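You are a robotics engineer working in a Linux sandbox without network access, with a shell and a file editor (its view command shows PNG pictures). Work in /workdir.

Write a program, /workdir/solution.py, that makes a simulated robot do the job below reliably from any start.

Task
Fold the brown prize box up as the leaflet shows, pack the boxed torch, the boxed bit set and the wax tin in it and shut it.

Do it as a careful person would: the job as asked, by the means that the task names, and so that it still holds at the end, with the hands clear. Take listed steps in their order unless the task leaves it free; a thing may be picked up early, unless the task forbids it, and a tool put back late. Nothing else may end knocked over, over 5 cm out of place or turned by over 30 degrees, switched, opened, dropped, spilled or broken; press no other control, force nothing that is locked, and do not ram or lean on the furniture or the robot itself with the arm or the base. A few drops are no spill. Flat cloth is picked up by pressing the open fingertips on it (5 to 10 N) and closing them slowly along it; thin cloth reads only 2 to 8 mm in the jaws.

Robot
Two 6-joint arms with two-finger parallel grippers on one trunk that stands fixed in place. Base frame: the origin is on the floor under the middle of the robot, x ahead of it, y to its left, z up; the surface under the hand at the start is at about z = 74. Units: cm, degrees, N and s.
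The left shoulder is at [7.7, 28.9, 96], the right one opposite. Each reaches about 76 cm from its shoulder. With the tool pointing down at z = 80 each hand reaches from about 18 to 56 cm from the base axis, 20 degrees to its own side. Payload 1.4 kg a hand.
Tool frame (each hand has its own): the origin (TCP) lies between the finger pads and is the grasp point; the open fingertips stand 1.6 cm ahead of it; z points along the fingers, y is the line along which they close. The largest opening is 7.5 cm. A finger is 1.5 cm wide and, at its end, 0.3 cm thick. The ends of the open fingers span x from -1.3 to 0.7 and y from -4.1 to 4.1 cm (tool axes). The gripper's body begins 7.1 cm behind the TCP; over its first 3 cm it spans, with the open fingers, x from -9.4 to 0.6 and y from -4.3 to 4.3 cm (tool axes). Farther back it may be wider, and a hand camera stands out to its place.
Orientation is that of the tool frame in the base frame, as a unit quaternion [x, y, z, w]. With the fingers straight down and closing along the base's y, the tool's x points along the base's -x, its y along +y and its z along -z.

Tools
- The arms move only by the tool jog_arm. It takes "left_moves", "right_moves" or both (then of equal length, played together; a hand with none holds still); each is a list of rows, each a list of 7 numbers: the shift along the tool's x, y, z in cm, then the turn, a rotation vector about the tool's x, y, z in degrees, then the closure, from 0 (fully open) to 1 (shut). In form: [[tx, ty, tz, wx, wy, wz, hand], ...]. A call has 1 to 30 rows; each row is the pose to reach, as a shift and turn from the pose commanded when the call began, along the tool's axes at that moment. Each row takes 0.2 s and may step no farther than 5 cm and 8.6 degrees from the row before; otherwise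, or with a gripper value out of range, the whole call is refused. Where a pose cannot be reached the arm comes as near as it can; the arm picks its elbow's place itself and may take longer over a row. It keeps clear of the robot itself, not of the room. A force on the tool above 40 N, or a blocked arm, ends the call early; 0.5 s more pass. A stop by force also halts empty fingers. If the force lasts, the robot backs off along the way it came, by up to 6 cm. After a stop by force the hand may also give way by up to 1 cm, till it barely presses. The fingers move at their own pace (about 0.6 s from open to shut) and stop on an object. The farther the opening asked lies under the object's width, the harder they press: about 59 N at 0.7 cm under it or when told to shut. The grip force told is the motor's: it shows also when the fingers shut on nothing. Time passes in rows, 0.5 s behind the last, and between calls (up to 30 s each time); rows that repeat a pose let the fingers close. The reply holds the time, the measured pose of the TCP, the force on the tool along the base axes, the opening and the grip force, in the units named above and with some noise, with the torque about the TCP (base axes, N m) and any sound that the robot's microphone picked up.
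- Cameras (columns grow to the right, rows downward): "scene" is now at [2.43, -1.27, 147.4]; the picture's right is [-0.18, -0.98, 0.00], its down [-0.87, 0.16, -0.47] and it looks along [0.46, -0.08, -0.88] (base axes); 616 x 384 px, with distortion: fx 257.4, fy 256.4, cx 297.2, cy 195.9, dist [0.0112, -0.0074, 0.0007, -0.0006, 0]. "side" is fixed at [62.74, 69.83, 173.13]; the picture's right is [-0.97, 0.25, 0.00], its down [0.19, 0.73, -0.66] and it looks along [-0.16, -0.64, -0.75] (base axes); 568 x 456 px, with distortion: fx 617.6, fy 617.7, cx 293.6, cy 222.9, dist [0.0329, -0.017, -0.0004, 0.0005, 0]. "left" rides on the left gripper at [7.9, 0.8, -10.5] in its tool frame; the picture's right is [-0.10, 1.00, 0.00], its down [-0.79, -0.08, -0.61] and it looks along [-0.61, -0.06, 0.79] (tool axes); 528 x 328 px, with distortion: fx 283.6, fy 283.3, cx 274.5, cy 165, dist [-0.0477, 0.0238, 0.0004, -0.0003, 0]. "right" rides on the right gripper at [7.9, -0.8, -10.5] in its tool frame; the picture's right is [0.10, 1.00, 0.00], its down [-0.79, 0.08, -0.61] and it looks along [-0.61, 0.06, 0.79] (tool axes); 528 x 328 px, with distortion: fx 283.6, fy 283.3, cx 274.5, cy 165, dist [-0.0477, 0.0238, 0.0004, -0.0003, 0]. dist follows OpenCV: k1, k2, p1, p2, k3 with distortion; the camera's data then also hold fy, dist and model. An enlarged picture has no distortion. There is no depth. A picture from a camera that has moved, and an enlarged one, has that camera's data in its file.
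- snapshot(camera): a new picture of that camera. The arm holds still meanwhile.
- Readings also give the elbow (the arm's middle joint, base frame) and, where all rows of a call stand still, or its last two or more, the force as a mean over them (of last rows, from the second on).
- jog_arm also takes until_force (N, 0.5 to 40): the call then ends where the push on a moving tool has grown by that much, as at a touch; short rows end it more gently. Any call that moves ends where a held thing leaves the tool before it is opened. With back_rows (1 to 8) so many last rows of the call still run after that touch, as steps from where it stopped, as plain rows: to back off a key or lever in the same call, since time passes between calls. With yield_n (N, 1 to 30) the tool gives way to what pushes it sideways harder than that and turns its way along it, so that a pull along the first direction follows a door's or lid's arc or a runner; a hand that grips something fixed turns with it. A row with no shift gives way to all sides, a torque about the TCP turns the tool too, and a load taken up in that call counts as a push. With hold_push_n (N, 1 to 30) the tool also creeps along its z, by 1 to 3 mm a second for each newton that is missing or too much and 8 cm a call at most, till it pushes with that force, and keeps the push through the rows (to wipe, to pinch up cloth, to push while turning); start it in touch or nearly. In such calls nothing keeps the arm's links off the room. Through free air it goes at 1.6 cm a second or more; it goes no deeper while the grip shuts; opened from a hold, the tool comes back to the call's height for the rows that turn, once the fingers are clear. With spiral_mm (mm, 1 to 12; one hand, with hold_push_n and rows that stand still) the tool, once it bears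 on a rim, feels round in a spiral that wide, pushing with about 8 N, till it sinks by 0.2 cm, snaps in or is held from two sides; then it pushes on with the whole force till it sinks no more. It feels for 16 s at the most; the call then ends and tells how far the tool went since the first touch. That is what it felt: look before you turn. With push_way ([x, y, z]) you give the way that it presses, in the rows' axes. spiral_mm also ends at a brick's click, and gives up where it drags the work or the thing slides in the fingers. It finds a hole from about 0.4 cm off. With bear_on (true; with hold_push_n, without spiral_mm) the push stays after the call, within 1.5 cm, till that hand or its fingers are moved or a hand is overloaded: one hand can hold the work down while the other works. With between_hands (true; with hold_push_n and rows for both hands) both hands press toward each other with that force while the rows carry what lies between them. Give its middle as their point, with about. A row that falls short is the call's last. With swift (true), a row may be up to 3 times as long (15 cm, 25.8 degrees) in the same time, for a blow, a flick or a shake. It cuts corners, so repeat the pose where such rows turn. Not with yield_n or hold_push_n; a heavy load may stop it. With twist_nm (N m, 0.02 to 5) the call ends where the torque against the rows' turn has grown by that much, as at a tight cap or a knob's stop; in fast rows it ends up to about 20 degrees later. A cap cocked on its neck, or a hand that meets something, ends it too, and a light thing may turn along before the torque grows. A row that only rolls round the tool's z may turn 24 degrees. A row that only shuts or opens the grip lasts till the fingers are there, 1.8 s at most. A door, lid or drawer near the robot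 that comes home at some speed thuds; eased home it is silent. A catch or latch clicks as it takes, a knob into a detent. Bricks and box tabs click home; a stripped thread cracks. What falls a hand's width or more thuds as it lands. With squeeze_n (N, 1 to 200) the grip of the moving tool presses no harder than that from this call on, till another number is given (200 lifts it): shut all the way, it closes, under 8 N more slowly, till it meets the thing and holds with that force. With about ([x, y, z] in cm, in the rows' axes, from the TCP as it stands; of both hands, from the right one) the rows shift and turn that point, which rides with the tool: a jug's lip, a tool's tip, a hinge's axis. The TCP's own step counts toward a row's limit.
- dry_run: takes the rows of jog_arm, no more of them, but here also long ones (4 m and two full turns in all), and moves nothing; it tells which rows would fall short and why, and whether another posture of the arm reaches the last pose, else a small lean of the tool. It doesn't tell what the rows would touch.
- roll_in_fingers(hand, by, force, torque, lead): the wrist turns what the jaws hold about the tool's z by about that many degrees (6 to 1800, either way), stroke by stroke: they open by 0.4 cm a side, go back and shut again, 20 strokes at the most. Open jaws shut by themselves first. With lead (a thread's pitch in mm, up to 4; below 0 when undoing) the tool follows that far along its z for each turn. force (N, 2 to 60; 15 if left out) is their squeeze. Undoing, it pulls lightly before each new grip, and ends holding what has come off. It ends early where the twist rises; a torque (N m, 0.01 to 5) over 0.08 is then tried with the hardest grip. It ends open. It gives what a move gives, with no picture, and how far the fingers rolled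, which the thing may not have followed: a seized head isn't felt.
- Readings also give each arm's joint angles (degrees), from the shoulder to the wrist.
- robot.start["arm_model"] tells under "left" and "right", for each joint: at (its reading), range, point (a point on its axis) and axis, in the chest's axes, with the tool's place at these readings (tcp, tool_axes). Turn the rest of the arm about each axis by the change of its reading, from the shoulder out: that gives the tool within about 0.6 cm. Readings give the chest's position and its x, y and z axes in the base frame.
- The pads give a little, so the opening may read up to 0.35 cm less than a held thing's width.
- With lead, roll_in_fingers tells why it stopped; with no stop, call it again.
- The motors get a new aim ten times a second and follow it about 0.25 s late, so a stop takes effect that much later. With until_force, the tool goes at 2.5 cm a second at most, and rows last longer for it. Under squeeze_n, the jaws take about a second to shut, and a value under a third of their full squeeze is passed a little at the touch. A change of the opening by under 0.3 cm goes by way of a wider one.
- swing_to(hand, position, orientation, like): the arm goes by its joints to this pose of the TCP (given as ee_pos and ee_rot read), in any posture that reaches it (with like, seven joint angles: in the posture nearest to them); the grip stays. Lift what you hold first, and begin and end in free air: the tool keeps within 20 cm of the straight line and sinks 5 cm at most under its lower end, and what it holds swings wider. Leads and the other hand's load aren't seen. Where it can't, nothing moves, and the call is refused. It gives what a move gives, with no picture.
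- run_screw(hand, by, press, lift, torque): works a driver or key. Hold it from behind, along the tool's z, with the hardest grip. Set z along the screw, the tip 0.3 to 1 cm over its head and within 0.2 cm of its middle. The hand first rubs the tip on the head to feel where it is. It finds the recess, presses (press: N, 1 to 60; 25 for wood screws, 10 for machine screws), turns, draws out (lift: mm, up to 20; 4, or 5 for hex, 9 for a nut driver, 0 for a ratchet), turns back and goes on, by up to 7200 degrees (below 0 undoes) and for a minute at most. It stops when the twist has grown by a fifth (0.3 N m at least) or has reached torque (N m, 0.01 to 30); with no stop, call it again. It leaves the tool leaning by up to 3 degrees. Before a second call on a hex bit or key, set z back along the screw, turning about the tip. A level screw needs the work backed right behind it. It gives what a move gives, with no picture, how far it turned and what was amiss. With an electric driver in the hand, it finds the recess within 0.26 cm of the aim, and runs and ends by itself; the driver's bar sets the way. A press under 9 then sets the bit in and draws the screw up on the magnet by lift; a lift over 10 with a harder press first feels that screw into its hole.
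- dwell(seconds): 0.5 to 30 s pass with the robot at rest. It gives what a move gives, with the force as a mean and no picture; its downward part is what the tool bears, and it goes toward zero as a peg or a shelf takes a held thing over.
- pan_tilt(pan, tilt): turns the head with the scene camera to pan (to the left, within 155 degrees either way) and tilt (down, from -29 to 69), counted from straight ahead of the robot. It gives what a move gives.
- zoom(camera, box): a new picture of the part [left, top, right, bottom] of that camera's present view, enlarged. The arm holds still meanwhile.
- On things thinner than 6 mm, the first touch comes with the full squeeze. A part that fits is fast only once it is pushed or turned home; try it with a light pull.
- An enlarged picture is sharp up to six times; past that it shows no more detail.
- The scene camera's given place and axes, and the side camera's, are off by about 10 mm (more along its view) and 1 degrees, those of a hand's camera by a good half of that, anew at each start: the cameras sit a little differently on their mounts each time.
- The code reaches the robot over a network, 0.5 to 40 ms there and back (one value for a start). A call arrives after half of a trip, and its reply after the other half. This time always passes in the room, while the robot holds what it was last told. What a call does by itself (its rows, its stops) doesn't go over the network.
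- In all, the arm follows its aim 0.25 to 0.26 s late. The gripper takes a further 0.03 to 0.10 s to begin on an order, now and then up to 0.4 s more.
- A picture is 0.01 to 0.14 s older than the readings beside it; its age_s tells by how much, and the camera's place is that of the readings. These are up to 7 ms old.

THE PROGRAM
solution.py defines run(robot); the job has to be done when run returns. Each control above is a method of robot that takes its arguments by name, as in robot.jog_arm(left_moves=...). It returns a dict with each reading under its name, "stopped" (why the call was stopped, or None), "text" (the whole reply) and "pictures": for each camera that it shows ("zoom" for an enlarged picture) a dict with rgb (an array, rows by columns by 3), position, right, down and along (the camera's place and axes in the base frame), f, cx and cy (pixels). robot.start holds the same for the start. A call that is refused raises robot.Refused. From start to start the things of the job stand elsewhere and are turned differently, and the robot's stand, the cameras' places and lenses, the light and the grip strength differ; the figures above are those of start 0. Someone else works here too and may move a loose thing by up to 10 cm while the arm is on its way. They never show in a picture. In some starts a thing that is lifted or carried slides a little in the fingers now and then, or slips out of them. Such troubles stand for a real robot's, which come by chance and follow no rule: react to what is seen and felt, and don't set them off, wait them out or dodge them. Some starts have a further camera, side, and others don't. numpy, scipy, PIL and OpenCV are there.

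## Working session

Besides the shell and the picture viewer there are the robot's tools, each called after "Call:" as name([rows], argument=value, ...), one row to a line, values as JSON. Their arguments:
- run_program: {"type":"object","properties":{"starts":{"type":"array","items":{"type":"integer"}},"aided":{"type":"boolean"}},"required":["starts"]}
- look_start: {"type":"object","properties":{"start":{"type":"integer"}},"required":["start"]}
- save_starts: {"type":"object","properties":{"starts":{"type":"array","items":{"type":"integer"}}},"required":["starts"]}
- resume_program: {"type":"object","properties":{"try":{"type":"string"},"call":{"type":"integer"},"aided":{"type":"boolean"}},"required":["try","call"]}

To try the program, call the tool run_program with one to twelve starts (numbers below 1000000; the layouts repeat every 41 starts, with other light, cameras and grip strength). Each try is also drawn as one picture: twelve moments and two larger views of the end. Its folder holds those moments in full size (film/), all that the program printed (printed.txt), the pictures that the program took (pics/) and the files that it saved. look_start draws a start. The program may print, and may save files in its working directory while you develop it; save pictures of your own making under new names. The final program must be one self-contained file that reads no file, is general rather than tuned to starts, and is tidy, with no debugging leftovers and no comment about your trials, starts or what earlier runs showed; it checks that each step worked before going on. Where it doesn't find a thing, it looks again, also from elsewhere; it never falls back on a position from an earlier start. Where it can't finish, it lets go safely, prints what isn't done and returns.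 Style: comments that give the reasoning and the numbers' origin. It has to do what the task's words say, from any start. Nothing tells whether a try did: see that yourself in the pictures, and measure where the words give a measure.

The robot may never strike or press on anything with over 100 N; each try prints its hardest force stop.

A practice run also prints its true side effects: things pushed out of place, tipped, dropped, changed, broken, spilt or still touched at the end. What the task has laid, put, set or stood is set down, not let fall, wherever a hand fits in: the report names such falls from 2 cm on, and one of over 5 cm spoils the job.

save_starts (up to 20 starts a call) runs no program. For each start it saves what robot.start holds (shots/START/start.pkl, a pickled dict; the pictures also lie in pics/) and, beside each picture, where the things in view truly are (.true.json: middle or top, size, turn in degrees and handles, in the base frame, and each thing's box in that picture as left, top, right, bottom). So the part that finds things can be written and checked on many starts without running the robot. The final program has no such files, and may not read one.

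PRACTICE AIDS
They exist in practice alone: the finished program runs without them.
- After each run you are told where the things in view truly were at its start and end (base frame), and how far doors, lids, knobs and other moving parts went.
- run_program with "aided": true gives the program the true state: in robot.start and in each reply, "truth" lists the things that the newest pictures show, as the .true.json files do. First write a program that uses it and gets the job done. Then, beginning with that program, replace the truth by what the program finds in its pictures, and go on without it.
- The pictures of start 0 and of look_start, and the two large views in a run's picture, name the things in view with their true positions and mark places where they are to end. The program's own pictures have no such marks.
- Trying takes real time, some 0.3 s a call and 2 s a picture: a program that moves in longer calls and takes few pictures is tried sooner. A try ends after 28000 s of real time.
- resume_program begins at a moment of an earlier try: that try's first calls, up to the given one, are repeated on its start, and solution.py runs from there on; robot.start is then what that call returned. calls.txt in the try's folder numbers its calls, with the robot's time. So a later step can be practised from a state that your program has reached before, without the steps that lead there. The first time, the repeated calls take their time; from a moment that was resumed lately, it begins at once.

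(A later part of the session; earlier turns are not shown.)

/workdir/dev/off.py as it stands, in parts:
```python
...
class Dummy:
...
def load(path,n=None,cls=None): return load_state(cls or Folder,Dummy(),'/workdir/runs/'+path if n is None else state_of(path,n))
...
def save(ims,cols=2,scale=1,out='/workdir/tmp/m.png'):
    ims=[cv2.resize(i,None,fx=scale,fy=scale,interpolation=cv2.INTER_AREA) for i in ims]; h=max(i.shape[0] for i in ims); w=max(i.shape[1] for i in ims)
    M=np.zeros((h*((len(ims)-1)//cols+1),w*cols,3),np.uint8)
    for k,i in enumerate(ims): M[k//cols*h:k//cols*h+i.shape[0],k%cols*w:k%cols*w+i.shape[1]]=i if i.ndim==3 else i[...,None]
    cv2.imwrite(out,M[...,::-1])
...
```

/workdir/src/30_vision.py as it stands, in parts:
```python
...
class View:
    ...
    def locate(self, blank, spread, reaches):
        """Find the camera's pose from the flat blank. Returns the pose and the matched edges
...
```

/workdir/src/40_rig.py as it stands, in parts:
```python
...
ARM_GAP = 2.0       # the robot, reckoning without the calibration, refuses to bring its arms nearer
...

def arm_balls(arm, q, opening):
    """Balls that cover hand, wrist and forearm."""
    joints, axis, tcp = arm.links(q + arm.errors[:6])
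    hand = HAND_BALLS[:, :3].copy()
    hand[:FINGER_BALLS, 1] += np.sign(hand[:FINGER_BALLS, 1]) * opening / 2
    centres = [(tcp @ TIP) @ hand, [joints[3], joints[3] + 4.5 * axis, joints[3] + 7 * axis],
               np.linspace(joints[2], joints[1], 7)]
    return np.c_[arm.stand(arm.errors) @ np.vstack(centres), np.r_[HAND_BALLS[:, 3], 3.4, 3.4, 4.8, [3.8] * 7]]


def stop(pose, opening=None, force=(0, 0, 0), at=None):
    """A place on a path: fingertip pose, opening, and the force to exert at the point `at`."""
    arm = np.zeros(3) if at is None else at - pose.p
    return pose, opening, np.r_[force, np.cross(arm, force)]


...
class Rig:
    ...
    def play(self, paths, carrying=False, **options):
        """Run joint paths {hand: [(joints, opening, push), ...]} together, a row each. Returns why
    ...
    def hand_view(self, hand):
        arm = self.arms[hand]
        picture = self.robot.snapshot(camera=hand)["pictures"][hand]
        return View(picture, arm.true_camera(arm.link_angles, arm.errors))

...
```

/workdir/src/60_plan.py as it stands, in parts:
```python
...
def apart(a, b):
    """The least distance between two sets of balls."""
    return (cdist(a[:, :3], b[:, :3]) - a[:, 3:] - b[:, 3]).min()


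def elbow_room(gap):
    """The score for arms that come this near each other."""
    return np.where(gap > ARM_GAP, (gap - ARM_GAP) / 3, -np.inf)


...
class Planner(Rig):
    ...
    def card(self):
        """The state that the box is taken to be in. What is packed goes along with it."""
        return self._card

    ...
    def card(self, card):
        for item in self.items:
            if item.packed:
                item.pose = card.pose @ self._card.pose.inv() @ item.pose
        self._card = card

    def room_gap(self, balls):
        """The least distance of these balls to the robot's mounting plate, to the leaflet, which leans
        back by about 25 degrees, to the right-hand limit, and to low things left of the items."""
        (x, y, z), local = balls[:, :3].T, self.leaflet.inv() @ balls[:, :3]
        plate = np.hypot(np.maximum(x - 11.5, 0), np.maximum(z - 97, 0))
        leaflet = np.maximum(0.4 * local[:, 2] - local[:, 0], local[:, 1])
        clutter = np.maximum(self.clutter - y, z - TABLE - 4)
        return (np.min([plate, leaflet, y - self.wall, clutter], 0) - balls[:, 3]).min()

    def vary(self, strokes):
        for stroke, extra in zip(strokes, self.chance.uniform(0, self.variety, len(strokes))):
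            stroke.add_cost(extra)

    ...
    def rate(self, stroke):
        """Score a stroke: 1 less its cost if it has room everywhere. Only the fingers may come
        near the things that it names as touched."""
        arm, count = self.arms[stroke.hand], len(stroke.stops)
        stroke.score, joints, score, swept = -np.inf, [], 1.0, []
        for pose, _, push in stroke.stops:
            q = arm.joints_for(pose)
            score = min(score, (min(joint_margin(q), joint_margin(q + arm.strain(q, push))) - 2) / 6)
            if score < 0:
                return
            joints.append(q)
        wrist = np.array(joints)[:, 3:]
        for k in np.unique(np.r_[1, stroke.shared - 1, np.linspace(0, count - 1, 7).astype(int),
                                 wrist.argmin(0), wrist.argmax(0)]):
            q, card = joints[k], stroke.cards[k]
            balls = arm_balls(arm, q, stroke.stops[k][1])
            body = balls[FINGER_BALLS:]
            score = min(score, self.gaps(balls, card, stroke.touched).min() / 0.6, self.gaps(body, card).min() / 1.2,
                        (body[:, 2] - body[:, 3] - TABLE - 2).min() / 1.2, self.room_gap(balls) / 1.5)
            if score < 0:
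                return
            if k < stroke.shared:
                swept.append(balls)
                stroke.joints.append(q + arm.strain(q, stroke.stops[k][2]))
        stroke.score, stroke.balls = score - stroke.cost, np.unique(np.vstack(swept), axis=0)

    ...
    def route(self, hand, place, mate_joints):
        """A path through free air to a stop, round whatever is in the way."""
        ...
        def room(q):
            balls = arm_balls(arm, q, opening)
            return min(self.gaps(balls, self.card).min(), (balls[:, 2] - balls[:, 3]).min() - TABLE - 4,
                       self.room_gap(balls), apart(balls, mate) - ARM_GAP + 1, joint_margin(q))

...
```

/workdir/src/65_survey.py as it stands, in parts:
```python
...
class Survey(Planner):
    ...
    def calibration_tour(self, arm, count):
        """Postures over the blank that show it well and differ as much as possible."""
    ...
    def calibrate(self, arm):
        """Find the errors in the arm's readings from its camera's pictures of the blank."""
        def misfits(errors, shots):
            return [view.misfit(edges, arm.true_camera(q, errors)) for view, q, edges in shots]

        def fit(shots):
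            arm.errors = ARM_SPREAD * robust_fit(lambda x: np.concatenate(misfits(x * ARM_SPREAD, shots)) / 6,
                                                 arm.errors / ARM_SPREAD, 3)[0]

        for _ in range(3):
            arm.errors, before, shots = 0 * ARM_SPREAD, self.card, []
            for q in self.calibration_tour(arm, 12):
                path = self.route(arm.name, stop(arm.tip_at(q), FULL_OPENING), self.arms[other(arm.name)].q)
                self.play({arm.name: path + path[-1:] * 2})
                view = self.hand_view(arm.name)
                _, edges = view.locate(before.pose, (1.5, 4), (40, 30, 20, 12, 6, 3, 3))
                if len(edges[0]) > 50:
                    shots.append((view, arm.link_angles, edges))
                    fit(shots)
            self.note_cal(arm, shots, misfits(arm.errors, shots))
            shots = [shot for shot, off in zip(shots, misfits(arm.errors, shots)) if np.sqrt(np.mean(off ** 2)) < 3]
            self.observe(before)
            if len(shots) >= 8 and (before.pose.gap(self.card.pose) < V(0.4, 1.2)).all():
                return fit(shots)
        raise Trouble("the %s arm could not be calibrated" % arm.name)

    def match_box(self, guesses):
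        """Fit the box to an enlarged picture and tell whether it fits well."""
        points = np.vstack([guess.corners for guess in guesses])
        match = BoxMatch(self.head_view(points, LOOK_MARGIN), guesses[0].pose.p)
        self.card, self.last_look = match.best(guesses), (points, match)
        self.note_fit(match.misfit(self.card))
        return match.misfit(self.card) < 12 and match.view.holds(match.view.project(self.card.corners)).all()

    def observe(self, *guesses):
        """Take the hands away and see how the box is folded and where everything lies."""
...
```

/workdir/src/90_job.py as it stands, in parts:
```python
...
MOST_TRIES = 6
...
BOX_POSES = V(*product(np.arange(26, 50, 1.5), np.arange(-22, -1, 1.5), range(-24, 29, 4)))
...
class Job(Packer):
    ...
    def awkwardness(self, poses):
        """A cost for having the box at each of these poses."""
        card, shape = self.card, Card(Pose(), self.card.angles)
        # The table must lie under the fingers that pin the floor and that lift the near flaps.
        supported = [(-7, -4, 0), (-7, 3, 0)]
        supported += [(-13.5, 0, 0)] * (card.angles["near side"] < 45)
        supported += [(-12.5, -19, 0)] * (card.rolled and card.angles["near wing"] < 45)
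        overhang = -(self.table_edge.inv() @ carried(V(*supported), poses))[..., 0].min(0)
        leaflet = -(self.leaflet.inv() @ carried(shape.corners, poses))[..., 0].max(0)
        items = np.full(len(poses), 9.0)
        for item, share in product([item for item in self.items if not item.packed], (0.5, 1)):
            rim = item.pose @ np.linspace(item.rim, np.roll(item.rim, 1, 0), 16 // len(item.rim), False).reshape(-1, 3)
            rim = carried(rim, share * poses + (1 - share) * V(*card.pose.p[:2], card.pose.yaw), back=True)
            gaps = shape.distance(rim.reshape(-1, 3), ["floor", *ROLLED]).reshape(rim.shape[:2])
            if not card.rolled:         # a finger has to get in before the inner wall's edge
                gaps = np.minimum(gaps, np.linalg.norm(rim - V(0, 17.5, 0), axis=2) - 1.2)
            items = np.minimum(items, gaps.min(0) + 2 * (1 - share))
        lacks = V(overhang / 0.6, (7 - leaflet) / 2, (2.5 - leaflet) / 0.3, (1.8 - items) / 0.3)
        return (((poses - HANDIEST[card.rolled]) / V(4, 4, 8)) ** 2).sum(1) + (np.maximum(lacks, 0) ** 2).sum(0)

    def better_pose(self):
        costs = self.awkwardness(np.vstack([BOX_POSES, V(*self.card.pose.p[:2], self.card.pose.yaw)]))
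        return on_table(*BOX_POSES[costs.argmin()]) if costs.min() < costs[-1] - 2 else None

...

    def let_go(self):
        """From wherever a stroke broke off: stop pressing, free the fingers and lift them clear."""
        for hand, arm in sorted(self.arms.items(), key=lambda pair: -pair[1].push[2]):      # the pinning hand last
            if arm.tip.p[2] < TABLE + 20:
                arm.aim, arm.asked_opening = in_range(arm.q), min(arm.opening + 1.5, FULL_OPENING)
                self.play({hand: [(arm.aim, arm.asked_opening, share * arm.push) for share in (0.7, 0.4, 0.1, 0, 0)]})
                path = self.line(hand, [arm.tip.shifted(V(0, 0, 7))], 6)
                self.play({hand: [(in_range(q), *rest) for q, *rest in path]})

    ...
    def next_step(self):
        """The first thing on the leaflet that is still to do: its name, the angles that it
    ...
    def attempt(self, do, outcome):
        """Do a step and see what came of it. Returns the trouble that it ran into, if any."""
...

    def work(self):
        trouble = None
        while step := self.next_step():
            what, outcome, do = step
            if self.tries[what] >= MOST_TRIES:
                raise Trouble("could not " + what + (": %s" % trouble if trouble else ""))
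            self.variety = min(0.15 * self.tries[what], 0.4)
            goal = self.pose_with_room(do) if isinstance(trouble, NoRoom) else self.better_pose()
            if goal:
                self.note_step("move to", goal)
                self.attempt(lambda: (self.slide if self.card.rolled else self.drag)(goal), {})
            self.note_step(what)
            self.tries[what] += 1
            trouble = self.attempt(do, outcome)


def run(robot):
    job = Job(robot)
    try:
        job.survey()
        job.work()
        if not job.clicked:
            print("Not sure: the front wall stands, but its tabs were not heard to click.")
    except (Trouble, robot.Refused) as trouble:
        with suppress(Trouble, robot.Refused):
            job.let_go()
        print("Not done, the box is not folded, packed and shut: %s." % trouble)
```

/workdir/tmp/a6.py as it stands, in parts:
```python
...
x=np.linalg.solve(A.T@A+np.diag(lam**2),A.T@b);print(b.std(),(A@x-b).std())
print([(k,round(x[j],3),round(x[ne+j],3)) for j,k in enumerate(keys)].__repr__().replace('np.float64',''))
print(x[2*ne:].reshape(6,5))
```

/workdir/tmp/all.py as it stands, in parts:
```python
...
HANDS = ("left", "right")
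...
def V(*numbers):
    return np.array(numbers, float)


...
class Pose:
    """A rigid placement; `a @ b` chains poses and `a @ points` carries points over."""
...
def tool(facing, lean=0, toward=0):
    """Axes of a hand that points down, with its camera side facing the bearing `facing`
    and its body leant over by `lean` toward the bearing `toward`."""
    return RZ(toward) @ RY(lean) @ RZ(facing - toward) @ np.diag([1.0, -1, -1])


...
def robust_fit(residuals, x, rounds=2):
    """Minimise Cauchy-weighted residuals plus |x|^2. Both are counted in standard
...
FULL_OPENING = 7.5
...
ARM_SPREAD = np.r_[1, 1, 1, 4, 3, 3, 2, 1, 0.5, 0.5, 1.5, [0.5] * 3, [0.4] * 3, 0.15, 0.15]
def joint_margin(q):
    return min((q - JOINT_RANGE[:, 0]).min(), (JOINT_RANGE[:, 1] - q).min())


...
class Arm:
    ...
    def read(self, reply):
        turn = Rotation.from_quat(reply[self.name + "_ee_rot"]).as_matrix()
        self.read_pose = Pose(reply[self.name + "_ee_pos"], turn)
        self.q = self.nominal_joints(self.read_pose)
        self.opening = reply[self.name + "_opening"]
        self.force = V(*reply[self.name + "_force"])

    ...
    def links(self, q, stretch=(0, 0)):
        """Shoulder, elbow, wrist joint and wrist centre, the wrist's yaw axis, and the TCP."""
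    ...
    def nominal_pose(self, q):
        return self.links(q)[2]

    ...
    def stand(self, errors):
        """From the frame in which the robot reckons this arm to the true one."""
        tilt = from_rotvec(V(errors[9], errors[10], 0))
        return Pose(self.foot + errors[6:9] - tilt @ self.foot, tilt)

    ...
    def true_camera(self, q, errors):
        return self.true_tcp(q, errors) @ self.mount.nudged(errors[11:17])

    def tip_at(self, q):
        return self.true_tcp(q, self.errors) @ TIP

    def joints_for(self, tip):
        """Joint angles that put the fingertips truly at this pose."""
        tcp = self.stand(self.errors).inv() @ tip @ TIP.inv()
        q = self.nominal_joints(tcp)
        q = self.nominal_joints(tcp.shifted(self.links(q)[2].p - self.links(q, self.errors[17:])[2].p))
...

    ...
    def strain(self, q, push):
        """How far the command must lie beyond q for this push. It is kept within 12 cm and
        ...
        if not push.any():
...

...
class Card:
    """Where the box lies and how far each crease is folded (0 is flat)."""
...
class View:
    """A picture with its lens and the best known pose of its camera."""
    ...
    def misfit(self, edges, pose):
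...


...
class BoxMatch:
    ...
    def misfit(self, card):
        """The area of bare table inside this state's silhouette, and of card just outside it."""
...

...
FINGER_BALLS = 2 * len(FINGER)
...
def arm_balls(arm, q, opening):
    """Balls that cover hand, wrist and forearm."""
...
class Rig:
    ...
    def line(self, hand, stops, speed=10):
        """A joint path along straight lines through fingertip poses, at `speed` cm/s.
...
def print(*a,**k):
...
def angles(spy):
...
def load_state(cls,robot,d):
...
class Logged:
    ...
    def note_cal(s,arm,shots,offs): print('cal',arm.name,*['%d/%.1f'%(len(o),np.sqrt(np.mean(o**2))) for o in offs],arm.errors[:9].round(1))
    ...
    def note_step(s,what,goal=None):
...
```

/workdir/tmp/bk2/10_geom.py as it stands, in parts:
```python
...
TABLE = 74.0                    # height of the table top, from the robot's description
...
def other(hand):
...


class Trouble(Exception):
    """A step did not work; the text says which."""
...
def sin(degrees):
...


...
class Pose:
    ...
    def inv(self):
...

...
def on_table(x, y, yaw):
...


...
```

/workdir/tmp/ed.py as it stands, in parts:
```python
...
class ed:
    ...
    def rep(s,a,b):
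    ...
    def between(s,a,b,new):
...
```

```bash
cd /workdir && cat > tmp/dr.py <<'EOF'
exec(open('/workdir/dev/off.py').read())
import builtins; print=builtins.print
D=pickle.load(open('runs/069_start2/dry.pkl','rb'))
j=load(68,64,Job) if 0 else load_state(Job,Dummy(),pickle.load(open('runs/068_start2/states.pkl','rb'))[64])
for a in j.arms.values(): a.errors*=0
X=[];Y=[];H=[];Q=[]
for h,q,o,t in D:
    if 'joint' in t and 'body' not in t: continue
    X.append(arm_balls(j.arms[h],q,o)); Y.append('body' in t); H.append(h); Q.append(q)
X=np.array(X);Y=np.array(Y);H=np.array(H);Q=np.array(Q)
np.savez('tmp/dry.npz',X=X,Y=Y,H=H,Q=Q)
# best single-threshold features
def best(f):
    o=np.argsort(f); y=Y[o]; e=np.cumsum(~y)+(y.sum()-np.cumsum(y)); k=e.argmin(); return e[k],f[o][k]
print(len(Y),Y.sum())
for k in range(X.shape[1]):
    if k>=FINGER_BALLS-2: print(k,best(X[:,k,0]-X[:,k,3]),best(np.hypot(X[:,k,0],X[:,k,1])-X[:,k,3]))
print('min x',best((X[:,:,0]-X[:,:,3]).min(1)))
for k in range(6): print('q',k,best(Q[:,k]),best(-Q[:,k]))
EOF
OMP_NUM_THREADS=1 python tmp/dr.py 2>&1 | sed 's/np.float64//g;s/np.int64//g' | cut -c1-100
```

```text
841 461
22 ((143), (23.122546060166762)) ((223), (26.735970303808863))
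23 ((176), (26.019318332290563)) ((237), (27.52124547602277))
24 ((278), (15.659398576252075)) ((331), (21.89268490131369))
25 ((205), (20.299565028563386)) ((275), (23.489842227330847))
26 ((158), (21.858998925847153)) ((224), (25.09855184643623))
27 ((104), (20.8236688775128)) ((190), (24.555936114401092))
28 ((116), (20.965037599273586)) ((180), (23.5923334039852))
29 ((150), (24.73815857298821)) ((198), (28.126305435953984))
30 ((169), (21.053129713507303)) ((228), (25.138030003000637))
31 ((117), (20.98983062327333)) ((202), (23.808774291179397))
32 ((148), (23.674015961743535)) ((209), (24.91594975362946))
33 ((151), (22.96848735645514)) ((218), (27.460156148358443))
34 ((100), (22.025062868173222)) ((198), (25.65870849849335))
35 ((143), (22.970621223039505)) ((201), (25.152356040815793))
36 ((176), (26.067264115465562)) ((226), (29.133158606076787))
37 ((157), (25.62242882048839)) ((212), (28.68515186671705))
38 ((161), (24.731767380487526)) ((213), (28.380376165200882))
39 ((122), (21.05663057672174)) ((182), (23.529016611161104))
40 ((127), (23.995794129877343)) ((179), (27.115781362582414))
41 ((131), (24.148169368262526)) ((181), (26.394264178814257))
42 ((126), (20.93131732293742)) ((187), (22.6590411093999))
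43 ((127), (18.924039635403968)) ((192), (20.666998703770936))
44 ((135), (17.550839307536965)) ((205), (19.06961877549991))
45 ((145), (15.129069162564491)) ((227), (17.069363270143338))
46 ((150), (13.650319447934471)) ((250), (17.77327605993754))
47 ((163), (12.097952137021718)) ((270), (17.0027383437482))
48 ((174), (10.573720536697266)) ((291), (19.46681035496923))
min x ((171), (10.56860847970561))
q 0 ((324), (-60.89901211475411)) ((374), (-59.143819744107994))
q 1 ((357), (40.43253665878871)) ((380), (32.40135554422989))
q 2 ((380), (171.51930190734717)) ((338), (-121.32900266348616))
q 3 ((327), (47.998742717389675)) ((380), (78.39897820628272))
q 4 ((378), (47.63396445089228)) ((380), (48.86575098456444))
q 5 ((369), (96.58309184189858)) ((378), (113.31350656555949))
```

```bash
cd /workdir && cat > tmp/dr2.py <<'EOF'
exec(open('/workdir/dev/off.py').read())
import builtins; print=builtins.print
from scipy.optimize import differential_evolution as de
d=np.load('tmp/dry.npz'); X,Y,H,Q=d['X'],d['Y'],d['H'],d['Q']
j=load_state(Job,Dummy(),pickle.load(open('runs/068_start2/states.pkl','rb'))[64])
T=[j.arms[h].nominal_pose(q) for h,q in zip(H,Q)]
P=np.array([t.p for t in T]); R=np.array([t.R for t in T])
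def gap(a,X=X):
    g=np.sqrt(np.maximum(X[...,0]-a[0],0)**2+np.maximum(abs(X[...,1])-a[1],0)**2+np.maximum(X[...,2]-a[2],0)**2+np.maximum(a[4]-X[...,2],0)**2)-X[...,3]
    return g.min(1)-a[3]
def loss(g): return np.logaddexp(0,np.where(Y,g,-g)*2).sum()
r=de(lambda a:loss(gap(a)),[(0,25),(0,45),(60,110),(0,10),(50,100)],seed=0,maxiter=60,popsize=10); g=gap(r.x); print(r.x,r.fun,((g<0)!=Y).sum(),np.sort(g[Y])[-8:],np.sort(g[~Y])[:8])
def X2(a):
    s=np.linspace(0,1,8)[:,None]; L=(1-s)*V(a[5],0,a[6])+s*V(-4.4,0,-16.63)
    c=P[:,None]+np.einsum('nij,kj->nki',R,L); return np.concatenate([np.concatenate([c,np.full((len(c),8,1),a[7])],2),X[:,-7:]],1)
r=de(lambda a:loss(gap(a,X2(a))),[(0,25),(0,45),(60,110),(0,10),(50,100),(-5,1),(-6,3),(0,8)],seed=0,maxiter=80,popsize=10); g=gap(r.x,X2(r.x)); print(r.x,r.fun,((g<0)!=Y).sum(),np.sort(g[Y])[-8:],np.sort(g[~Y])[:8])
EOF
OMP_NUM_THREADS=1 python tmp/dr2.py 2>&1 | cut -c1-300
```

```text
[16.25 40.83 83.66  1.28 77.91] 127.39363905553118 52 [1.16 1.17 1.43 1.46 1.83 1.84 2.29 2.36] [-1.32 -1.05 -1.01 -0.98 -0.93 -0.81 -0.73 -0.68]
[21.79 42.03 95.76  0.   78.72 -3.35 -4.98  1.48] 277.14438987385506 81 [2.05 2.29 2.5  2.72 2.82 3.68 3.89 5.38] [-3.8  -3.8  -3.69 -2.99 -2.55 -2.25 -1.74 -1.63]
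```

```bash
cd /workdir && cat > tmp/dr3.py <<'EOF'
exec(open('tmp/dr2.py').read().split("r=de(")[0])
from scipy.optimize import minimize
def box(a,X): return np.sqrt(np.maximum(X[...,0]-a[0],0)**2+np.maximum(X[...,2]-a[1],0)**2+np.maximum(a[2]-X[...,2],0)**2+1e-9)-X[...,3]
groups=[slice(0,24),slice(24,27),slice(27,30),slice(30,39),slice(39,42),slice(42,49)]
def G(a):
    b=box(a,X); return np.min([b[:,g].min(1)-e for g,e in zip(groups,a[3:])],0)
for x0 in ([16,84,78],[12,97,60],[14,90,60],[18,80,60]):
    r=minimize(lambda a:loss(G(a)),x0+[1.5]*6,method='Powell'); g=G(r.x); print(r.x,round(r.fun),((g<0)!=Y).sum(),np.sort(g[Y])[-6:],np.sort(g[~Y])[:6])
# picture: x-z of ball rims of the free ones
im=np.full((500,500,3),255,np.uint8)
for b in X[~Y].reshape(-1,4): cv2.circle(im,(int(b[0]*14),int((108-b[2])*14)),int(b[3]*14),(0,0,0),-1)
for x in range(0,36,5): cv2.line(im,(x*14,0),(x*14,500),(255,0,0),1)
for z in range(75,108,5): cv2.line(im,(0,(108-z)*14),(500,(108-z)*14),(255,0,0),1)
im2=np.full((500,500,3),255,np.uint8)
for b in X[~Y].reshape(-1,4):
    if b[2]<88: cv2.circle(im2,(int(b[0]*7),int((25-b[1])*7)),int(b[3]*7),(0,0,0),-1)
for x in range(0,36,5): cv2.line(im2,(x*7,0),(x*7,500),(255,0,0),1)
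save([im,im2],2,0.7)
EOF
OMP_NUM_THREADS=1 python tmp/dr3.py 2>&1 | cut -c1-300
```

```text
[15.62 84.56 73.34  1.59  0.39  1.51  2.22  1.07  1.5 ] 114 44 [1.38 1.49 1.54 1.55 2.06 2.61] [-1.6  -1.24 -0.99 -0.84 -0.84 -0.74]
[15.95 84.84 60.    1.29  0.08 -3.15  1.78  0.63  1.5 ] 114 43 [1.35 1.46 1.48 1.66 2.08 2.58] [-1.5  -1.13 -1.03 -0.88 -0.79 -0.69]
[15.94 84.82 60.    1.31  0.1  -9.48  1.8   0.44  1.5 ] 114 43 [1.34 1.45 1.48 1.65 2.08 2.57] [-1.5  -1.14 -1.03 -0.88 -0.8  -0.69]
[16.14 85.02 60.    1.11 -0.13  0.68  1.57  0.42  1.5 ] 114 42 [1.35 1.41 1.46 1.69 2.03 2.58] [-1.47 -1.1  -1.03 -0.88 -0.79 -0.69]
```

View /workdir/start0/pics/000_side.png

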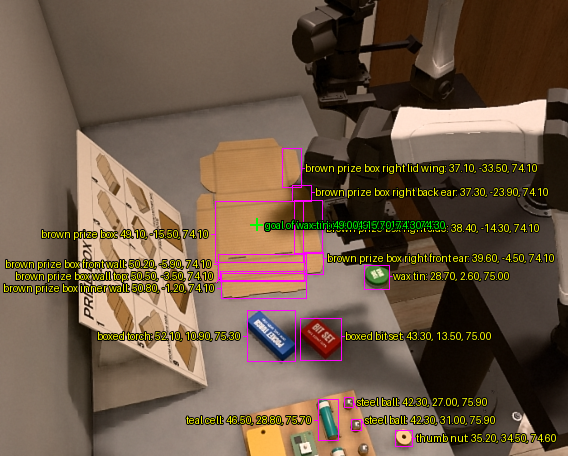

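```bash
cd /workdir && cat src/80_pack.py && sed -n '75,124p' src/25_card.py && cat dev/mock1.py
```

```text
# ------------------------------------------------------------------ packing

ZONE_GRID = np.array([(x, y, 1.0) for x in np.linspace(-5.6, 5.6, 17) for y in np.linspace(-5, 3.6, 14)])
CARRY = 5.8             # clears the walls, which are 4.4 cm high


def item_grip(item, turn, tilt, rock):
    """The fingertips' pose in an item's frame: astride its middle, 0.6 cm above its underside."""
    R = RZ(turn) @ RX(rock) @ tool(0, tilt)
    x, y, _ = R @ V(0.4, 0, 0.8)          # from the middle of the pads' contact to the tips
    return lifted(Pose((x, y, 0.6 - item.size[2] / 2 + item.size[1] / 2 * abs(sin(rock))), R))


class Packer(Folder):
    def places_for(self, item):
        """Poses on the box's floor that leave room for the items still outside."""
        others = [thing for thing in self.items if thing is not item]
        inside = [thing.at(self.card.pose.inv() @ thing.pose) for thing in others if thing.packed]
        waiting = [min(thing.radius, thing.size[0] / 2) + 0.2 for thing in others if not thing.packed]
        free = np.min([zone_gap(ZONE_GRID)] + [thing.distance(ZONE_GRID) for thing in inside], 0)
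        places = []
        for spot, yaw in product(ZONE_GRID[free > item.size[1] / 2], range(0, 360, 15)):
            laid = item.at(Pose((*spot[:2], CARD + item.size[2] / 2), RZ(yaw)))
            if zone_gap(laid.pose @ item.rim).min() < 0 or any(
                    min(thing.distance(laid.pose @ item.rim).min(), laid.distance(thing.pose @ thing.rim).min()) < 0.9
                    for thing in inside):
                continue
            spots = [ZONE_GRID[np.minimum(free, laid.distance(ZONE_GRID) - 0.5) > radius] for radius in waiting]
            if all(map(len, spots)) and (len(spots) < 2 or cdist(*spots).max() > sum(waiting)):
                places.append(self.card.pose @ laid.pose)
        if not places:
            raise Trouble("there is no room in the box for the " + item.name)
        return places

    def carry_stroke(self, item, places):
        wide, picks = item.size[1] + 2.2, []
        for hand, turn, tilt, rock in product(HANDS, range(0, 360, 30 if item.round else 180),
                                              (0, -15, 15, -30, 30, 42), (0, -12, 12)):
            down = stop(item.pose @ item_grip(item, turn, tilt, rock), wide)
            picks.append(Stroke(hand, [up(down, CARRY), down], [self.card] * 2, abs(tilt) / 100 + abs(rock) / 40, (turn, tilt)))
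        for pick in allowed(picks, [item.name]):
            self.rate(pick)
        picks = sorted((pick for pick in picks if pick.joints), key=lambda pick: -pick.score)
        chance, strokes = np.random.default_rng(0), []
        for pick, _ in product(picks[:24], range(60)):
            place, rock = places[chance.integers(len(places))], chance.choice((0, 0, -10, 10))
            first = stop(item.pose @ item_grip(item, *pick.detail, 0), 0)
            last = stop(place @ item_grip(item, *pick.detail, rock), item.size[1] + 0.8)
            # The hand turns the way round that its roll joint allows.
            change = np.subtract(*(self.arms[pick.hand].joints_for(end[0]) for end in (last, first)))
            turn = change[0] - change[5] + wrap(place.yaw - item.pose.yaw - change[0] + change[5])
            way = [up(stop(Pose(first[0].p + share * (last[0].p - first[0].p), RZ(share * turn) @ first[0].R), item.size[1]),
                      CARRY) for share in (0.25, 0.5, 0.75)]
            strokes.append(Stroke(pick.hand, [*pick.stops, *way, up(last, CARRY), last], [self.card] * 7,
                                  pick.cost + abs(rock) / 40, first))
        return self.best_alone(allowed(strokes, [item.name, "floor"]))

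    def pack_stroke(self, item):
        stroke = self.carry_stroke(item, self.places_for(item))
        hand, arm = stroke.hand, self.arms[stroke.hand]
        above, down, *way, over, last = stroke.stops
        self.approach({hand: above})
        seen = search_item(self.hand_view(hand), item, self.card, item.pose.p)
        if self.wary and not (seen and item.distance(seen @ item.rim).max() < 1.2):
            raise Moved("the %s has been moved" % item.name)
        down = down[0].shifted(np.clip((seen or item.pose).p - item.pose.p, -0.8, 0.8))
        self.go(hand, down, down, speed=8)
        self.go(hand, *[stop(down, 0)] * 4, squeeze_n=30)
        self.note_grip(item, seen, arm)
        if arm.opening < 1.5:
            raise Trouble("the fingers missed the " + item.name)
        self.go(hand, up(stroke.detail, CARRY), *[place[0] for place in way], over[0], speed=14, carrying=True)
        self.peek(cam=hand)
        self.go(hand, last[0].shifted(V(0, 0, -0.2)), speed=6)
        arm.asked_opening = arm.opening
        self.go(hand, last, last, last, over, squeeze_n=200)
    @property
    def lid_turn(self):
        """0 with the lid flat on the table, 180 with it shut."""
        return self.angles["back wall"] + self.angles["lid"]

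    @property
    def corners(self):
        return np.vstack([self.frame[name] @ panel.corners for name, panel in PANELS.items()])

    def distance(self, points, names=PANELS):
        """From each point to the nearest of these panels."""
        nearest = np.full(len(points), 99.0)
        for name in names:
            local = (points - self.frame[name].p) @ self.frame[name].R
            outside = local - np.clip(local, PANELS[name].low, PANELS[name].high)
            nearest = np.minimum(nearest, np.sqrt((outside ** 2).sum(1)) - CARD / 2)
        return nearest


# The part of the floor that the lid's wings and flap leave free.
ZONE = V(-7.3, -6.7), V(7.3, 5.3)


def zone_gap(points):
    return np.minimum(points[..., :2] - ZONE[0], ZONE[1] - points[..., :2]).min(-1)


class Item:
    """A thing to pack: its length, width and height, its hue in degrees, how far down from
    its top that colour goes, and the pose of its middle."""

    def __init__(self, name, size, hue, painted, pose=None):
        self.name, self.size, self.hue, self.painted, self.pose = name, V(*size), hue, painted, pose
        self.round, self.packed = size[0] == size[1], False
        ring = np.arange(0, 360, 22.5) if self.round else V(45, 135, 225, 315)
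        self.rim = np.c_[cos(ring), sin(ring), 0 * ring] * self.size / (2 if self.round else np.sqrt(2))
        self.radius = np.linalg.norm(self.rim[0])

    def at(self, pose):
        return Item(self.name, self.size, self.hue, self.painted, pose)

    def distance(self, points):
        local = abs(self.pose.inv() @ points)
        if self.round:
            local = np.c_[np.hypot(local[:, 0], local[:, 1]), 0 * local[:, 1], local[:, 2]]
        return np.linalg.norm(np.maximum(local - self.size / 2, 0), axis=1)


ITEMS = [Item("boxed torch", (9.8, 3.2, 2.6), 220, 2.6), Item("boxed bit set", (6.6, 4.2, 2.0), 352, 2.0),
         Item("wax tin", (4.7, 4.7, 2.0), 122, 0.8)]
import sys;sys.path.insert(0,'/workdir/dev')
from off import *
import time
class R:
    class Refused(Exception): pass
    def __init__(s,n):
        s.start=pickle.load(open(f'/workdir/shots/{n}/start.pkl','rb')); s.all=[t for f in glob.glob(f'/workdir/shots/{n}/pics/*.true.json') for t in json.load(open(f))['things']]; s.truth={t['name']:t for t in s.all}
class M(Job):
    T=0
    def play(s,paths,**k):
        if min(joint_margin(q) for path in paths.values() for q, *_ in path) < 1.0: raise Trouble("a pose is out of reach")
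        for h,p in paths.items(): a=s.arms[h]; a.aim=a.q=p[-1][0]; a.asked_opening=p[-1][1]; a.opening=max(p[-1][1],3); a.push=p[-1][2]
        s.T+=0.5+0.2*max(map(len,paths.values())); s.clicked=True
    def wait(s,t): s.T+=t
    def nothing(s,*a,**k): pass
    peek=note=settle=realign=note_grip=nothing
    def dry_run(s,rows): return []
    def noted(s,b):
        if not s.rehearsing: s.log+='%s%d'%(b[1].hand[0],round(b[0]*10))
    def note_trouble(s,e): s.log+='!'+str(e)[:12].replace(' ','_')
    def note_step(s,what,goal=None): s.wary=False; s.log+=' '+('(%.0f,%.0f,%.0f)'%(*goal.p[:2],goal.yaw) if goal else what[:2]+''.join(w[0] for w in what.split()[2:]).upper())
    def hand_view(s,h): return s.lenses[h]
    def pack_stroke(s,item):
        k=s.carry_stroke(item,s.places_for(item)); s.approach({k.hand:k.stops[0]}); s.go(k.hand,*k.stops[1:],k.stops[-2])
        P=k.stops[-1][0]@k.detail[0].inv()@item.pose; item.pose=Pose(P.p,RZ(P.yaw)); item.packed=True
    def observe(s,*g): s.rest(*HANDS)
    def survey(s):
        s.run({hand: s.through(hand, [arm.parked], FULL_OPENING) for hand, arm in s.arms.items()})
        s.card=Card(true_box(s)); s.fix=Pose(); s.items=[i.at(None) for i in ITEMS]; true_items(s)
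        B=[t['centre'] for t in s.robot.all if t['name']=='steel ball'] or [(s.card.pose.p[0]-2,32)]; x=B[0][0]; C=s.card.corners
        s.table_edge=on_table(x-14.2,0,0); s.leaflet=on_table(C[:,0].max()+3.5,s.card.pose.p[1]+17,0)
        s.wall,s.clutter=min(-47,C[:,1].min()-5),max((i.pose@i.rim)[:,1].max()+3.5 for i in s.items)
if __name__=='__main__':
  for n in sys.argv[1:]:
    j=M(R(n)); j.log=''; t=time.time()
    try: j.survey(); j.work()
    except Trouble as e: j.log+=' GAVE UP '+str(e)
    print(n,'e%.0f'%j.table_edge.p[0],' '.join(w for w in j.log.split() if os.environ.get('ALL') or re.search(r'[(!-]|[lr][012](?!\d)|^\D*$',w)),'T%.0f cpu%.0f'%(j.T,time.time()-t),flush=True)
```

```bash
cd /workdir && PYTHONPATH=tmp python - <<'EOF'
from ed import ed
with ed('src/80_pack.py') as f:
    f.rep('''                                              (0, -15, 15, -30, 30, 42), (0, -12, 12)):
''','''                                              (0, -15, 15, -30, 30, 42), (0, -12, 12, -24, 24)):
            if item.size[1] * abs(sin(rock)) > item.size[2] - 0.9:      # the higher finger would miss its side
                continue
''')
with ed('src/60_plan.py') as f:
    f.between('''        """The least distance of these balls to the robot's mounting''','''    def vary''','''        """The least distance of these balls to the robot's mounting plate and cart, to the leaflet, which
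        leans back by about 25 degrees, to the right-hand limit, and to low things left of the items."""
        (x, y, z), local = balls[:, :3].T, self.leaflet.inv() @ balls[:, :3]
        plate = np.hypot(np.maximum(x - 11.5, 0), np.maximum(z - 97, 0))
        leaflet = np.maximum(0.4 * local[:, 2] - local[:, 0], local[:, 1])
        clutter = np.maximum(self.clutter - y, z - TABLE - 4)
        return (np.min([plate, leaflet, y - self.wall, clutter], 0) - balls[:, 3]).min()

''')
    f.rep("mounting plate and cart, to the leaflet, which\n        leans back","mounting plate, to the leaflet, which leans\n        back")
    f.rep('''def elbow_room(gap):''','''def cart_gap(arm, q, opening):
    """How far a posture is from being refused for nearing the robot's cart (fitted to dry runs).
    The robot judges this without the calibration."""
    x, _, z, radius = arm_balls(arm, q, opening, 0 * arm.errors).T
    return (np.hypot(np.maximum(x - 16, 0), np.maximum(z - 85, 0)) - radius).min() - 2


def elbow_room(gap):''')
    f.rep('''self.room_gap(balls) / 1.5)
            if score < 0:''','''self.room_gap(balls) / 1.5,
                        cart_gap(arm, q + arm.strain(q, stroke.stops[k][2]), stroke.stops[k][1]) / 1.5)
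            if score < 0:''')
    f.rep('''self.room_gap(balls), apart(balls, mate) - ARM_GAP + 1, joint_margin(q))''','''self.room_gap(balls), cart_gap(arm, q, opening) + 1, apart(balls, mate) - ARM_GAP + 1,
                       joint_margin(q))''')
with ed('src/40_rig.py') as f:
    f.rep('''def arm_balls(arm, q, opening):
    """Balls that cover hand, wrist and forearm."""
    joints, axis, tcp = arm.links(q + arm.errors[:6])''','''def arm_balls(arm, q, opening, errors=None):
    """Balls that cover hand, wrist and forearm."""
    errors = arm.errors if errors is None else errors
    joints, axis, tcp = arm.links(q + errors[:6])''')
    f.rep("arm.stand(arm.errors) @ np.vstack(centres)","arm.stand(errors) @ np.vstack(centres)")
with ed('src/90_job.py') as f:
    f.rep('''[(-13.5, 0, 0)] * (card.angles["near side"] < 45)''','''[(-13.5, 0, 0)] * int(card.angles["near side"] < 45)''')
    f.rep('''[(-12.5, -19, 0)] * (card.rolled''','''[(-12.5, -19, 0)] * int(card.rolled''')
    f.between('''    def better_pose(self):''','''    def let_go''','''    def better_pose(self, do, cramped):
        """The handiest pose of the box at which a rehearsal finds a way to do the step, if that
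        is worth the move or the arms are too cramped where it now lies."""
        real = self.card
        *costs, present = self.awkwardness(np.vstack([BOX_POSES, V(*real.pose.p[:2], real.pose.yaw)]))
        failed = [real.pose] if cramped else []
        try:
            for k in np.argsort(costs):
                if len(failed) > 12 or (costs[k] > present - 2 and not cramped):
                    break
                pose = on_table(*BOX_POSES[k])
                if not any((pose.gap(tried) < V(2.5, 7)).all() for tried in failed):
                    self.card, self.rehearsing = Card(pose, real.angles), True
                    with suppress(Trouble):
                        do()
                    failed.append(pose)
        except Ready:
            return self.card.pose
        finally:
            self.card, self.rehearsing = real, False
        return None

''')
    f.between('''    def work(self):''','''def run(robot)''','''    def work(self):
        trouble, rounds = None, Counter()
        while step := self.next_step():
            what, outcome, do = step
            if self.tries[what] >= MOST_TRIES or rounds[what] >= 2 * MOST_TRIES:
                raise Trouble("could not " + what + (": %s" % trouble if trouble else ""))
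            self.variety = min(0.15 * self.tries[what], 0.4)
            if goal := self.better_pose(do, isinstance(trouble, NoRoom)):
                self.note_step("move to", goal)
                self.attempt(lambda: (self.slide if self.card.rolled else self.drag)(goal), {})
            self.note_step(what)
            trouble = self.attempt(do, outcome)
            rounds[what] += 1
            self.tries[what] += not isinstance(trouble, (NoRoom, Moved))        # these come before anything is touched


''')
with ed('src/65_survey.py') as f:
    f.between('''        for _ in range(3):
            arm.errors, before, shots''','''    def match_box''','''        def sighted(view, q, reaches):
            view.pose = arm.true_camera(q, arm.errors)
            _, edges = view.locate(before.pose, (1.5, 4), reaches)
            return [(view, q, edges)] * (len(edges[0]) > 50)

        for _ in range(3):
            arm.errors, before, shots = 0 * ARM_SPREAD, self.card, []
            for q in self.calibration_tour(arm, 12):
                path = self.route(arm.name, stop(arm.tip_at(q), FULL_OPENING), self.arms[other(arm.name)].q)
                self.play({arm.name: path + path[-1:] * 2})
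                if shots := shots + sighted(self.hand_view(arm.name), arm.link_angles, (40, 30, 20, 12, 6, 3, 3)):
                    fit(shots)
            # A wide search may have caught at the wrong edges; with the errors known, a narrow one will do.
            shots = [shot for view, q, _ in shots for shot in sighted(view, q, (8, 4, 3, 3))]
            self.note_cal(arm, shots, misfits(arm.errors, shots))
            shots = [shot for shot, off in zip(shots, misfits(arm.errors, shots)) if np.sqrt(np.mean(off ** 2)) < 3]
            self.observe(before)
            if len(shots) >= 8 and (before.pose.gap(self.card.pose) < V(0.4, 1.2)).all():
                fit(shots)
                return self.note_cal(arm, shots, misfits(arm.errors, shots))
        raise Trouble("the %s arm could not be calibrated" % arm.name)

''')
EOF
cat tmp/ed.py | head -20; ls shots; sed -n '/def locate/,$p' src/30_vision.py; sed -n '/def robust_fit/,/^def /p' src/10_geom.py
```

```text
"""usage: with ed('src/x.py') as f: f.rep(a,b); f.between(a,b,new)  -- failures are reported, the rest is still written"""
class ed:
    def __init__(s,p): s.p='/workdir/'+p; s.s=open(s.p).read()
    def __enter__(s): return s
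    def __exit__(s,*a): open(s.p,'w').write(s.s)
    def rep(s,a,b):
        if a not in s.s: print('MISSING',s.p,a[:70])
        s.s=s.s.replace(a,b)
    def between(s,a,b,new):
        i=s.s.find(a); k=len(s.s) if b is None else s.s.find(b,i+1)
        if i<0 or k<0: print('MISSING',s.p,a[:50] if i<0 else b[:50]); open('/workdir/tmp/lost.txt','w').write(new); return
        s.s=s.s[:i]+new+s.s[k:]
0
1
10
11
12
13
14
15
16
17
18
19
2
3
4
5
6
7
8
9
    def locate(self, blank, spread, reaches):
        """Find the camera's pose from the flat blank. Returns the pose and the matched edges
        as (points, pixels, directions)."""
        points, normals = blank @ BLANK_POINTS, BLANK_NORMALS @ blank.R.T
        scale, x = np.repeat(spread, 3), np.zeros(6)
        for reach in reaches:
            uv, across, ok = self.card_edges(points, normals, reach, self.pose.nudged(x * scale))
            edges = points[ok], uv[ok], across[ok]
            noise = max(0.5, reach / 6)
            x, _ = robust_fit(lambda y: self.misfit(edges, self.pose.nudged(y * scale)) / noise, x)
        pose = self.pose.nudged(x * scale)
        close = abs(self.misfit(edges, pose)) < 1.0
        return pose, tuple(part[close] for part in edges)

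    def misfit(self, edges, pose):
        points, uv, across = edges
        return ((self.project(points, pose) - uv) * across).sum(1)
def robust_fit(residuals, x, rounds=2):
    """Minimise Cauchy-weighted residuals plus |x|^2. Both are counted in standard
    deviations, so x = 0 is the prior guess. Returns x and its covariance."""
    for _ in range(rounds):
        r, J = jacobian(residuals, x)
        step = np.zeros(len(x))
        for _ in range(6):
            weighted = J.T / (1 + (r + J @ step) ** 2)
            information = weighted @ J + np.eye(len(x))
            step = -np.linalg.solve(information, weighted @ r + x)
        x = x + step
    return x, np.linalg.inv(information)
```

```bash
cd /workdir && cat dev/data.py | head -24 && cat > dev/t5.py <<'EOF'
exec(open('/workdir/dev/off.py').read())
for d in sys.argv[1:]:
    S=pickle.load(open(f'runs/{d}/states.pkl','rb'))
    for hand in HANDS:
        Vs=[v for v in (pickle.load(open(f,'rb')) for f in sorted(glob.glob(f'runs/{d}/view_00[0-6]*.pkl'))) if v['cam']==hand]
        j=load_state(Job,Dummy(),S[Vs[0]['n']]); arm=j.arms[hand]; before=j.card
        def misfits(errors, shots): return [view.misfit(edges, arm.true_camera(q, errors)) for view, q, edges in shots]
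        def fit(shots): arm.errors = ARM_SPREAD * robust_fit(lambda x: np.concatenate(misfits(x * ARM_SPREAD, shots)) / 6, arm.errors / ARM_SPREAD, 3)[0]
        def sighted(view, q, reaches):
            view.pose = arm.true_camera(q, arm.errors)
            _, edges = view.locate(before.pose, (1.5, 4), reaches)
            return [(view, q, edges)] * (len(edges[0]) > 50)
        def show(shots): print(hand[0],*['%d/%.1f'%(len(o),np.sqrt(np.mean(o**2))) for o in misfits(arm.errors,shots)],arm.errors[:9].round(1))
        pics=[];shots=[]
        for v in Vs:
            L=j.lenses[hand]; w=View(dict(rgb=v['rgb'],f=v['focal'][0],fy=v['focal'][1],cx=v['centre'][0]+0.5,cy=v['centre'][1]+0.5,dist=v['dist']),None); w.centre=v['centre']
            q=load_state(Job,Dummy(),S[v['n']]).arms[hand].link_angles; pics.append((w,q))
            shots+=sighted(w,q,(40,30,20,12,6,3,3)); fit(shots)
        show(shots); q0=arm.joints_for(Pose(before.pose.p,tool(0)))
        for k in range(2):
            shots=[s for w,q in pics for s in sighted(w,q,(8,4,3,3))]; fit(shots); 
        show(shots); print('   tip moved',arm.tip_at(q0).p-before.pose.p)
EOF
export OMP_NUM_THREADS=1; python dev/t5.py 068_start7 068_start1 2>&1 | cut -c1-220
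```

```text
import sys;sys.path.insert(0,'/workdir/dev')
from off import *
def views(runs=None,cams=('scene',)):
    for d in sorted(glob.glob('/workdir/runs/*/')):
        r=int(d.split('/')[-2][:3]); fs=sorted(glob.glob(d+'view_*.pkl'))
        if not fs or (runs and r not in runs): continue
        S=pickle.load(open(d+'states.pkl','rb'))
        for f in fs:
            v=pickle.load(open(f,'rb'))
            if v['cam'] not in cams or v['n'] not in S: continue
            st=S[v['n']]; j=load_state(Job,Dummy(),st)
            view=View(dict(rgb=v['rgb'],f=v['focal'][0],fy=v['focal'][1],cx=v['centre'][0]+.5,cy=v['centre'][1]+.5,dist=v['dist']),Pose(v['p'],v['R']))
            try:
                c=true_card(st['truth'].values()); rich=sum(t['name'].endswith(('side','front wall','back wall')) for t in v['fresh'])>1
                c=Card(j.fix@(true_card(v['fresh'],c).pose if rich else c.pose),c.angles)
            except Exception as e: continue
            j.robot.truth=st['truth']; j.freshnames={t['name'] for t in v['fresh']}
            yield r,v['n'],view,c,j
def raw(pattern):
    for f in sorted(glob.glob('/workdir/runs/'+pattern)):
        v=pickle.load(open(f,'rb')); S=pickle.load(open(os.path.dirname(f)+'/states.pkl','rb'))
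        view=View(dict(rgb=v['rgb'],f=v['focal'][0],fy=v['focal'][1],cx=v['centre'][0]+.5,cy=v['centre'][1]+.5,dist=v['dist']),Pose(v['p'],v['R']))
        yield f.split('/')[-2],v,view,S
l 177/1.2 118/9.2 78/19.0 142/1.4 103/1.3 138/0.4 152/1.1 138/1.0 182/1.2 114/1.0 68/2.2 126/0.8 [ 0.9  1.1  0.3  3.4 -1.2  1.4  2.2 -0.9 -0.4]
l 177/0.9 118/9.9 103/18.0 142/1.4 103/1.2 139/0.5 152/1.1 137/0.9 182/1.2 114/0.8 69/2.1 126/0.9 [ 1.   0.6  0.6  3.2 -1.2  1.5  2.3 -0.9 -0.4]
   tip moved [ 0.01 -0.02  0.07]
r 142/1.0 87/0.5 96/0.7 135/1.0 85/0.7 153/0.9 64/5.7 54/2.6 62/1.1 65/0.7 84/12.6 70/2.0 [ 0.2 -1.1  1.4 -6.1  0.3 -0.7 -0.9 -0.8  0.3]
r 142/0.9 87/0.5 95/0.7 135/1.0 85/0.7 153/0.9 103/0.4 55/2.4 62/1.0 65/0.7 82/13.1 70/2.0 [ 0.2 -0.9  1.3 -6.1  0.2 -0.7 -0.9 -0.8  0.3]
   tip moved [ 0.01 -0.   -0.03]
l 154/2.2 66/1.8 141/1.2 220/0.7 101/0.8 55/15.0 97/3.1 120/12.4 70/0.7 135/1.2 111/0.9 150/1.4 [-0.2  2.  -0.4 -8.4 -0.2 -3.2 -5.4  1.1  0.4]
l 153/2.1 66/1.7 141/1.2 220/0.9 101/1.1 98/2.2 120/11.5 71/0.8 135/1.1 111/0.9 150/1.7 [-0.   2.2 -0.8 -7.9 -0.4 -3.2 -5.5  1.   0.7]
   tip moved [-2.26  1.83  0.12]
r 124/0.5 124/0.4 86/0.3 134/0.3 97/0.2 74/0.6 136/0.4 101/0.6 106/0.5 167/0.2 75/0.7 154/0.3 [-1.1 -0.1  0.8 -0.8  0.7 -1.  -2.4  1.2 -0.3]
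r 124/0.5 124/0.4 86/0.3 135/0.3 97/0.2 74/0.6 136/0.4 101/0.6 105/0.5 167/0.2 75/0.7 154/0.3 [-1.1 -0.1  0.8 -0.8  0.7 -1.  -2.4  1.2 -0.3]
   tip moved [-0. -0. -0.]
```

```bash
cd /workdir && export OMP_NUM_THREADS=1; (python dev/mock1.py 2 17 14 0 > tmp/m1.txt 2>&1 &  python dev/mock1.py 16 7 1 19 > tmp/m2.txt 2>&1; wait); cat tmp/m1.txt tmp/m2.txt | cut -c1-400
```

```text
2 e18 (34,-10,0)l10 roFWr-4!the_hands_ha (36,-10,-4)l10 roFWl2l9 (30,-7,12)r10 shLr-6r8l6r8 T687 cpu70
17 e28 (41,-10,0)l10 (35,-10,0)l10 roFWr0!the_hands_ha (38,-10,4)l10 (36,-7,12)l10 paBT!no_hand_can_ paBT!no_hand_can_ paBT!no_hand_can_ paBT!no_hand_can_ paBT!no_hand_can_ paBT!no_hand_can_ paBT!no_hand_can_ paBT!no_hand_can_ paBT!no_hand_can_ paBT!no_hand_can_ paBT!no_hand_can_ paBT!no_hand_can_ GAVE UP could not pack the boxed torch: no hand can get there T592 cpu129
14 e23 (36,-10,0)l10 roFWr0!the_hands_ha (36,-10,-8)l10 (32,-7,12)r10 shLr1r8l8r8 T679 cpu63
0 e28 (42,-14,0)l9 (38,-10,0)l9 (36,-8,16)l10 T688 cpu41
16 e23 (36,-10,4)l10 roFWr2!the_hands_ha (35,-7,4)l10 roFWl0l9 (35,-7,16)l10 T683 cpu49
7 e27 (41,-10,0)l10 (35,-10,4)l10 roFWr0!the_hands_ha (38,-10,0)l10 (35,-7,16)l10 T704 cpu48
1 e33 (47,-10,0)l10 beNSr2 (41,-10,0)l10 (41,-7,16)l10 T681 cpu38
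19 e23 (36,-16,0)l10 roFWl1l8 (32,-7,12)r10 shLr1r8l8r8 T669 cpu48
```

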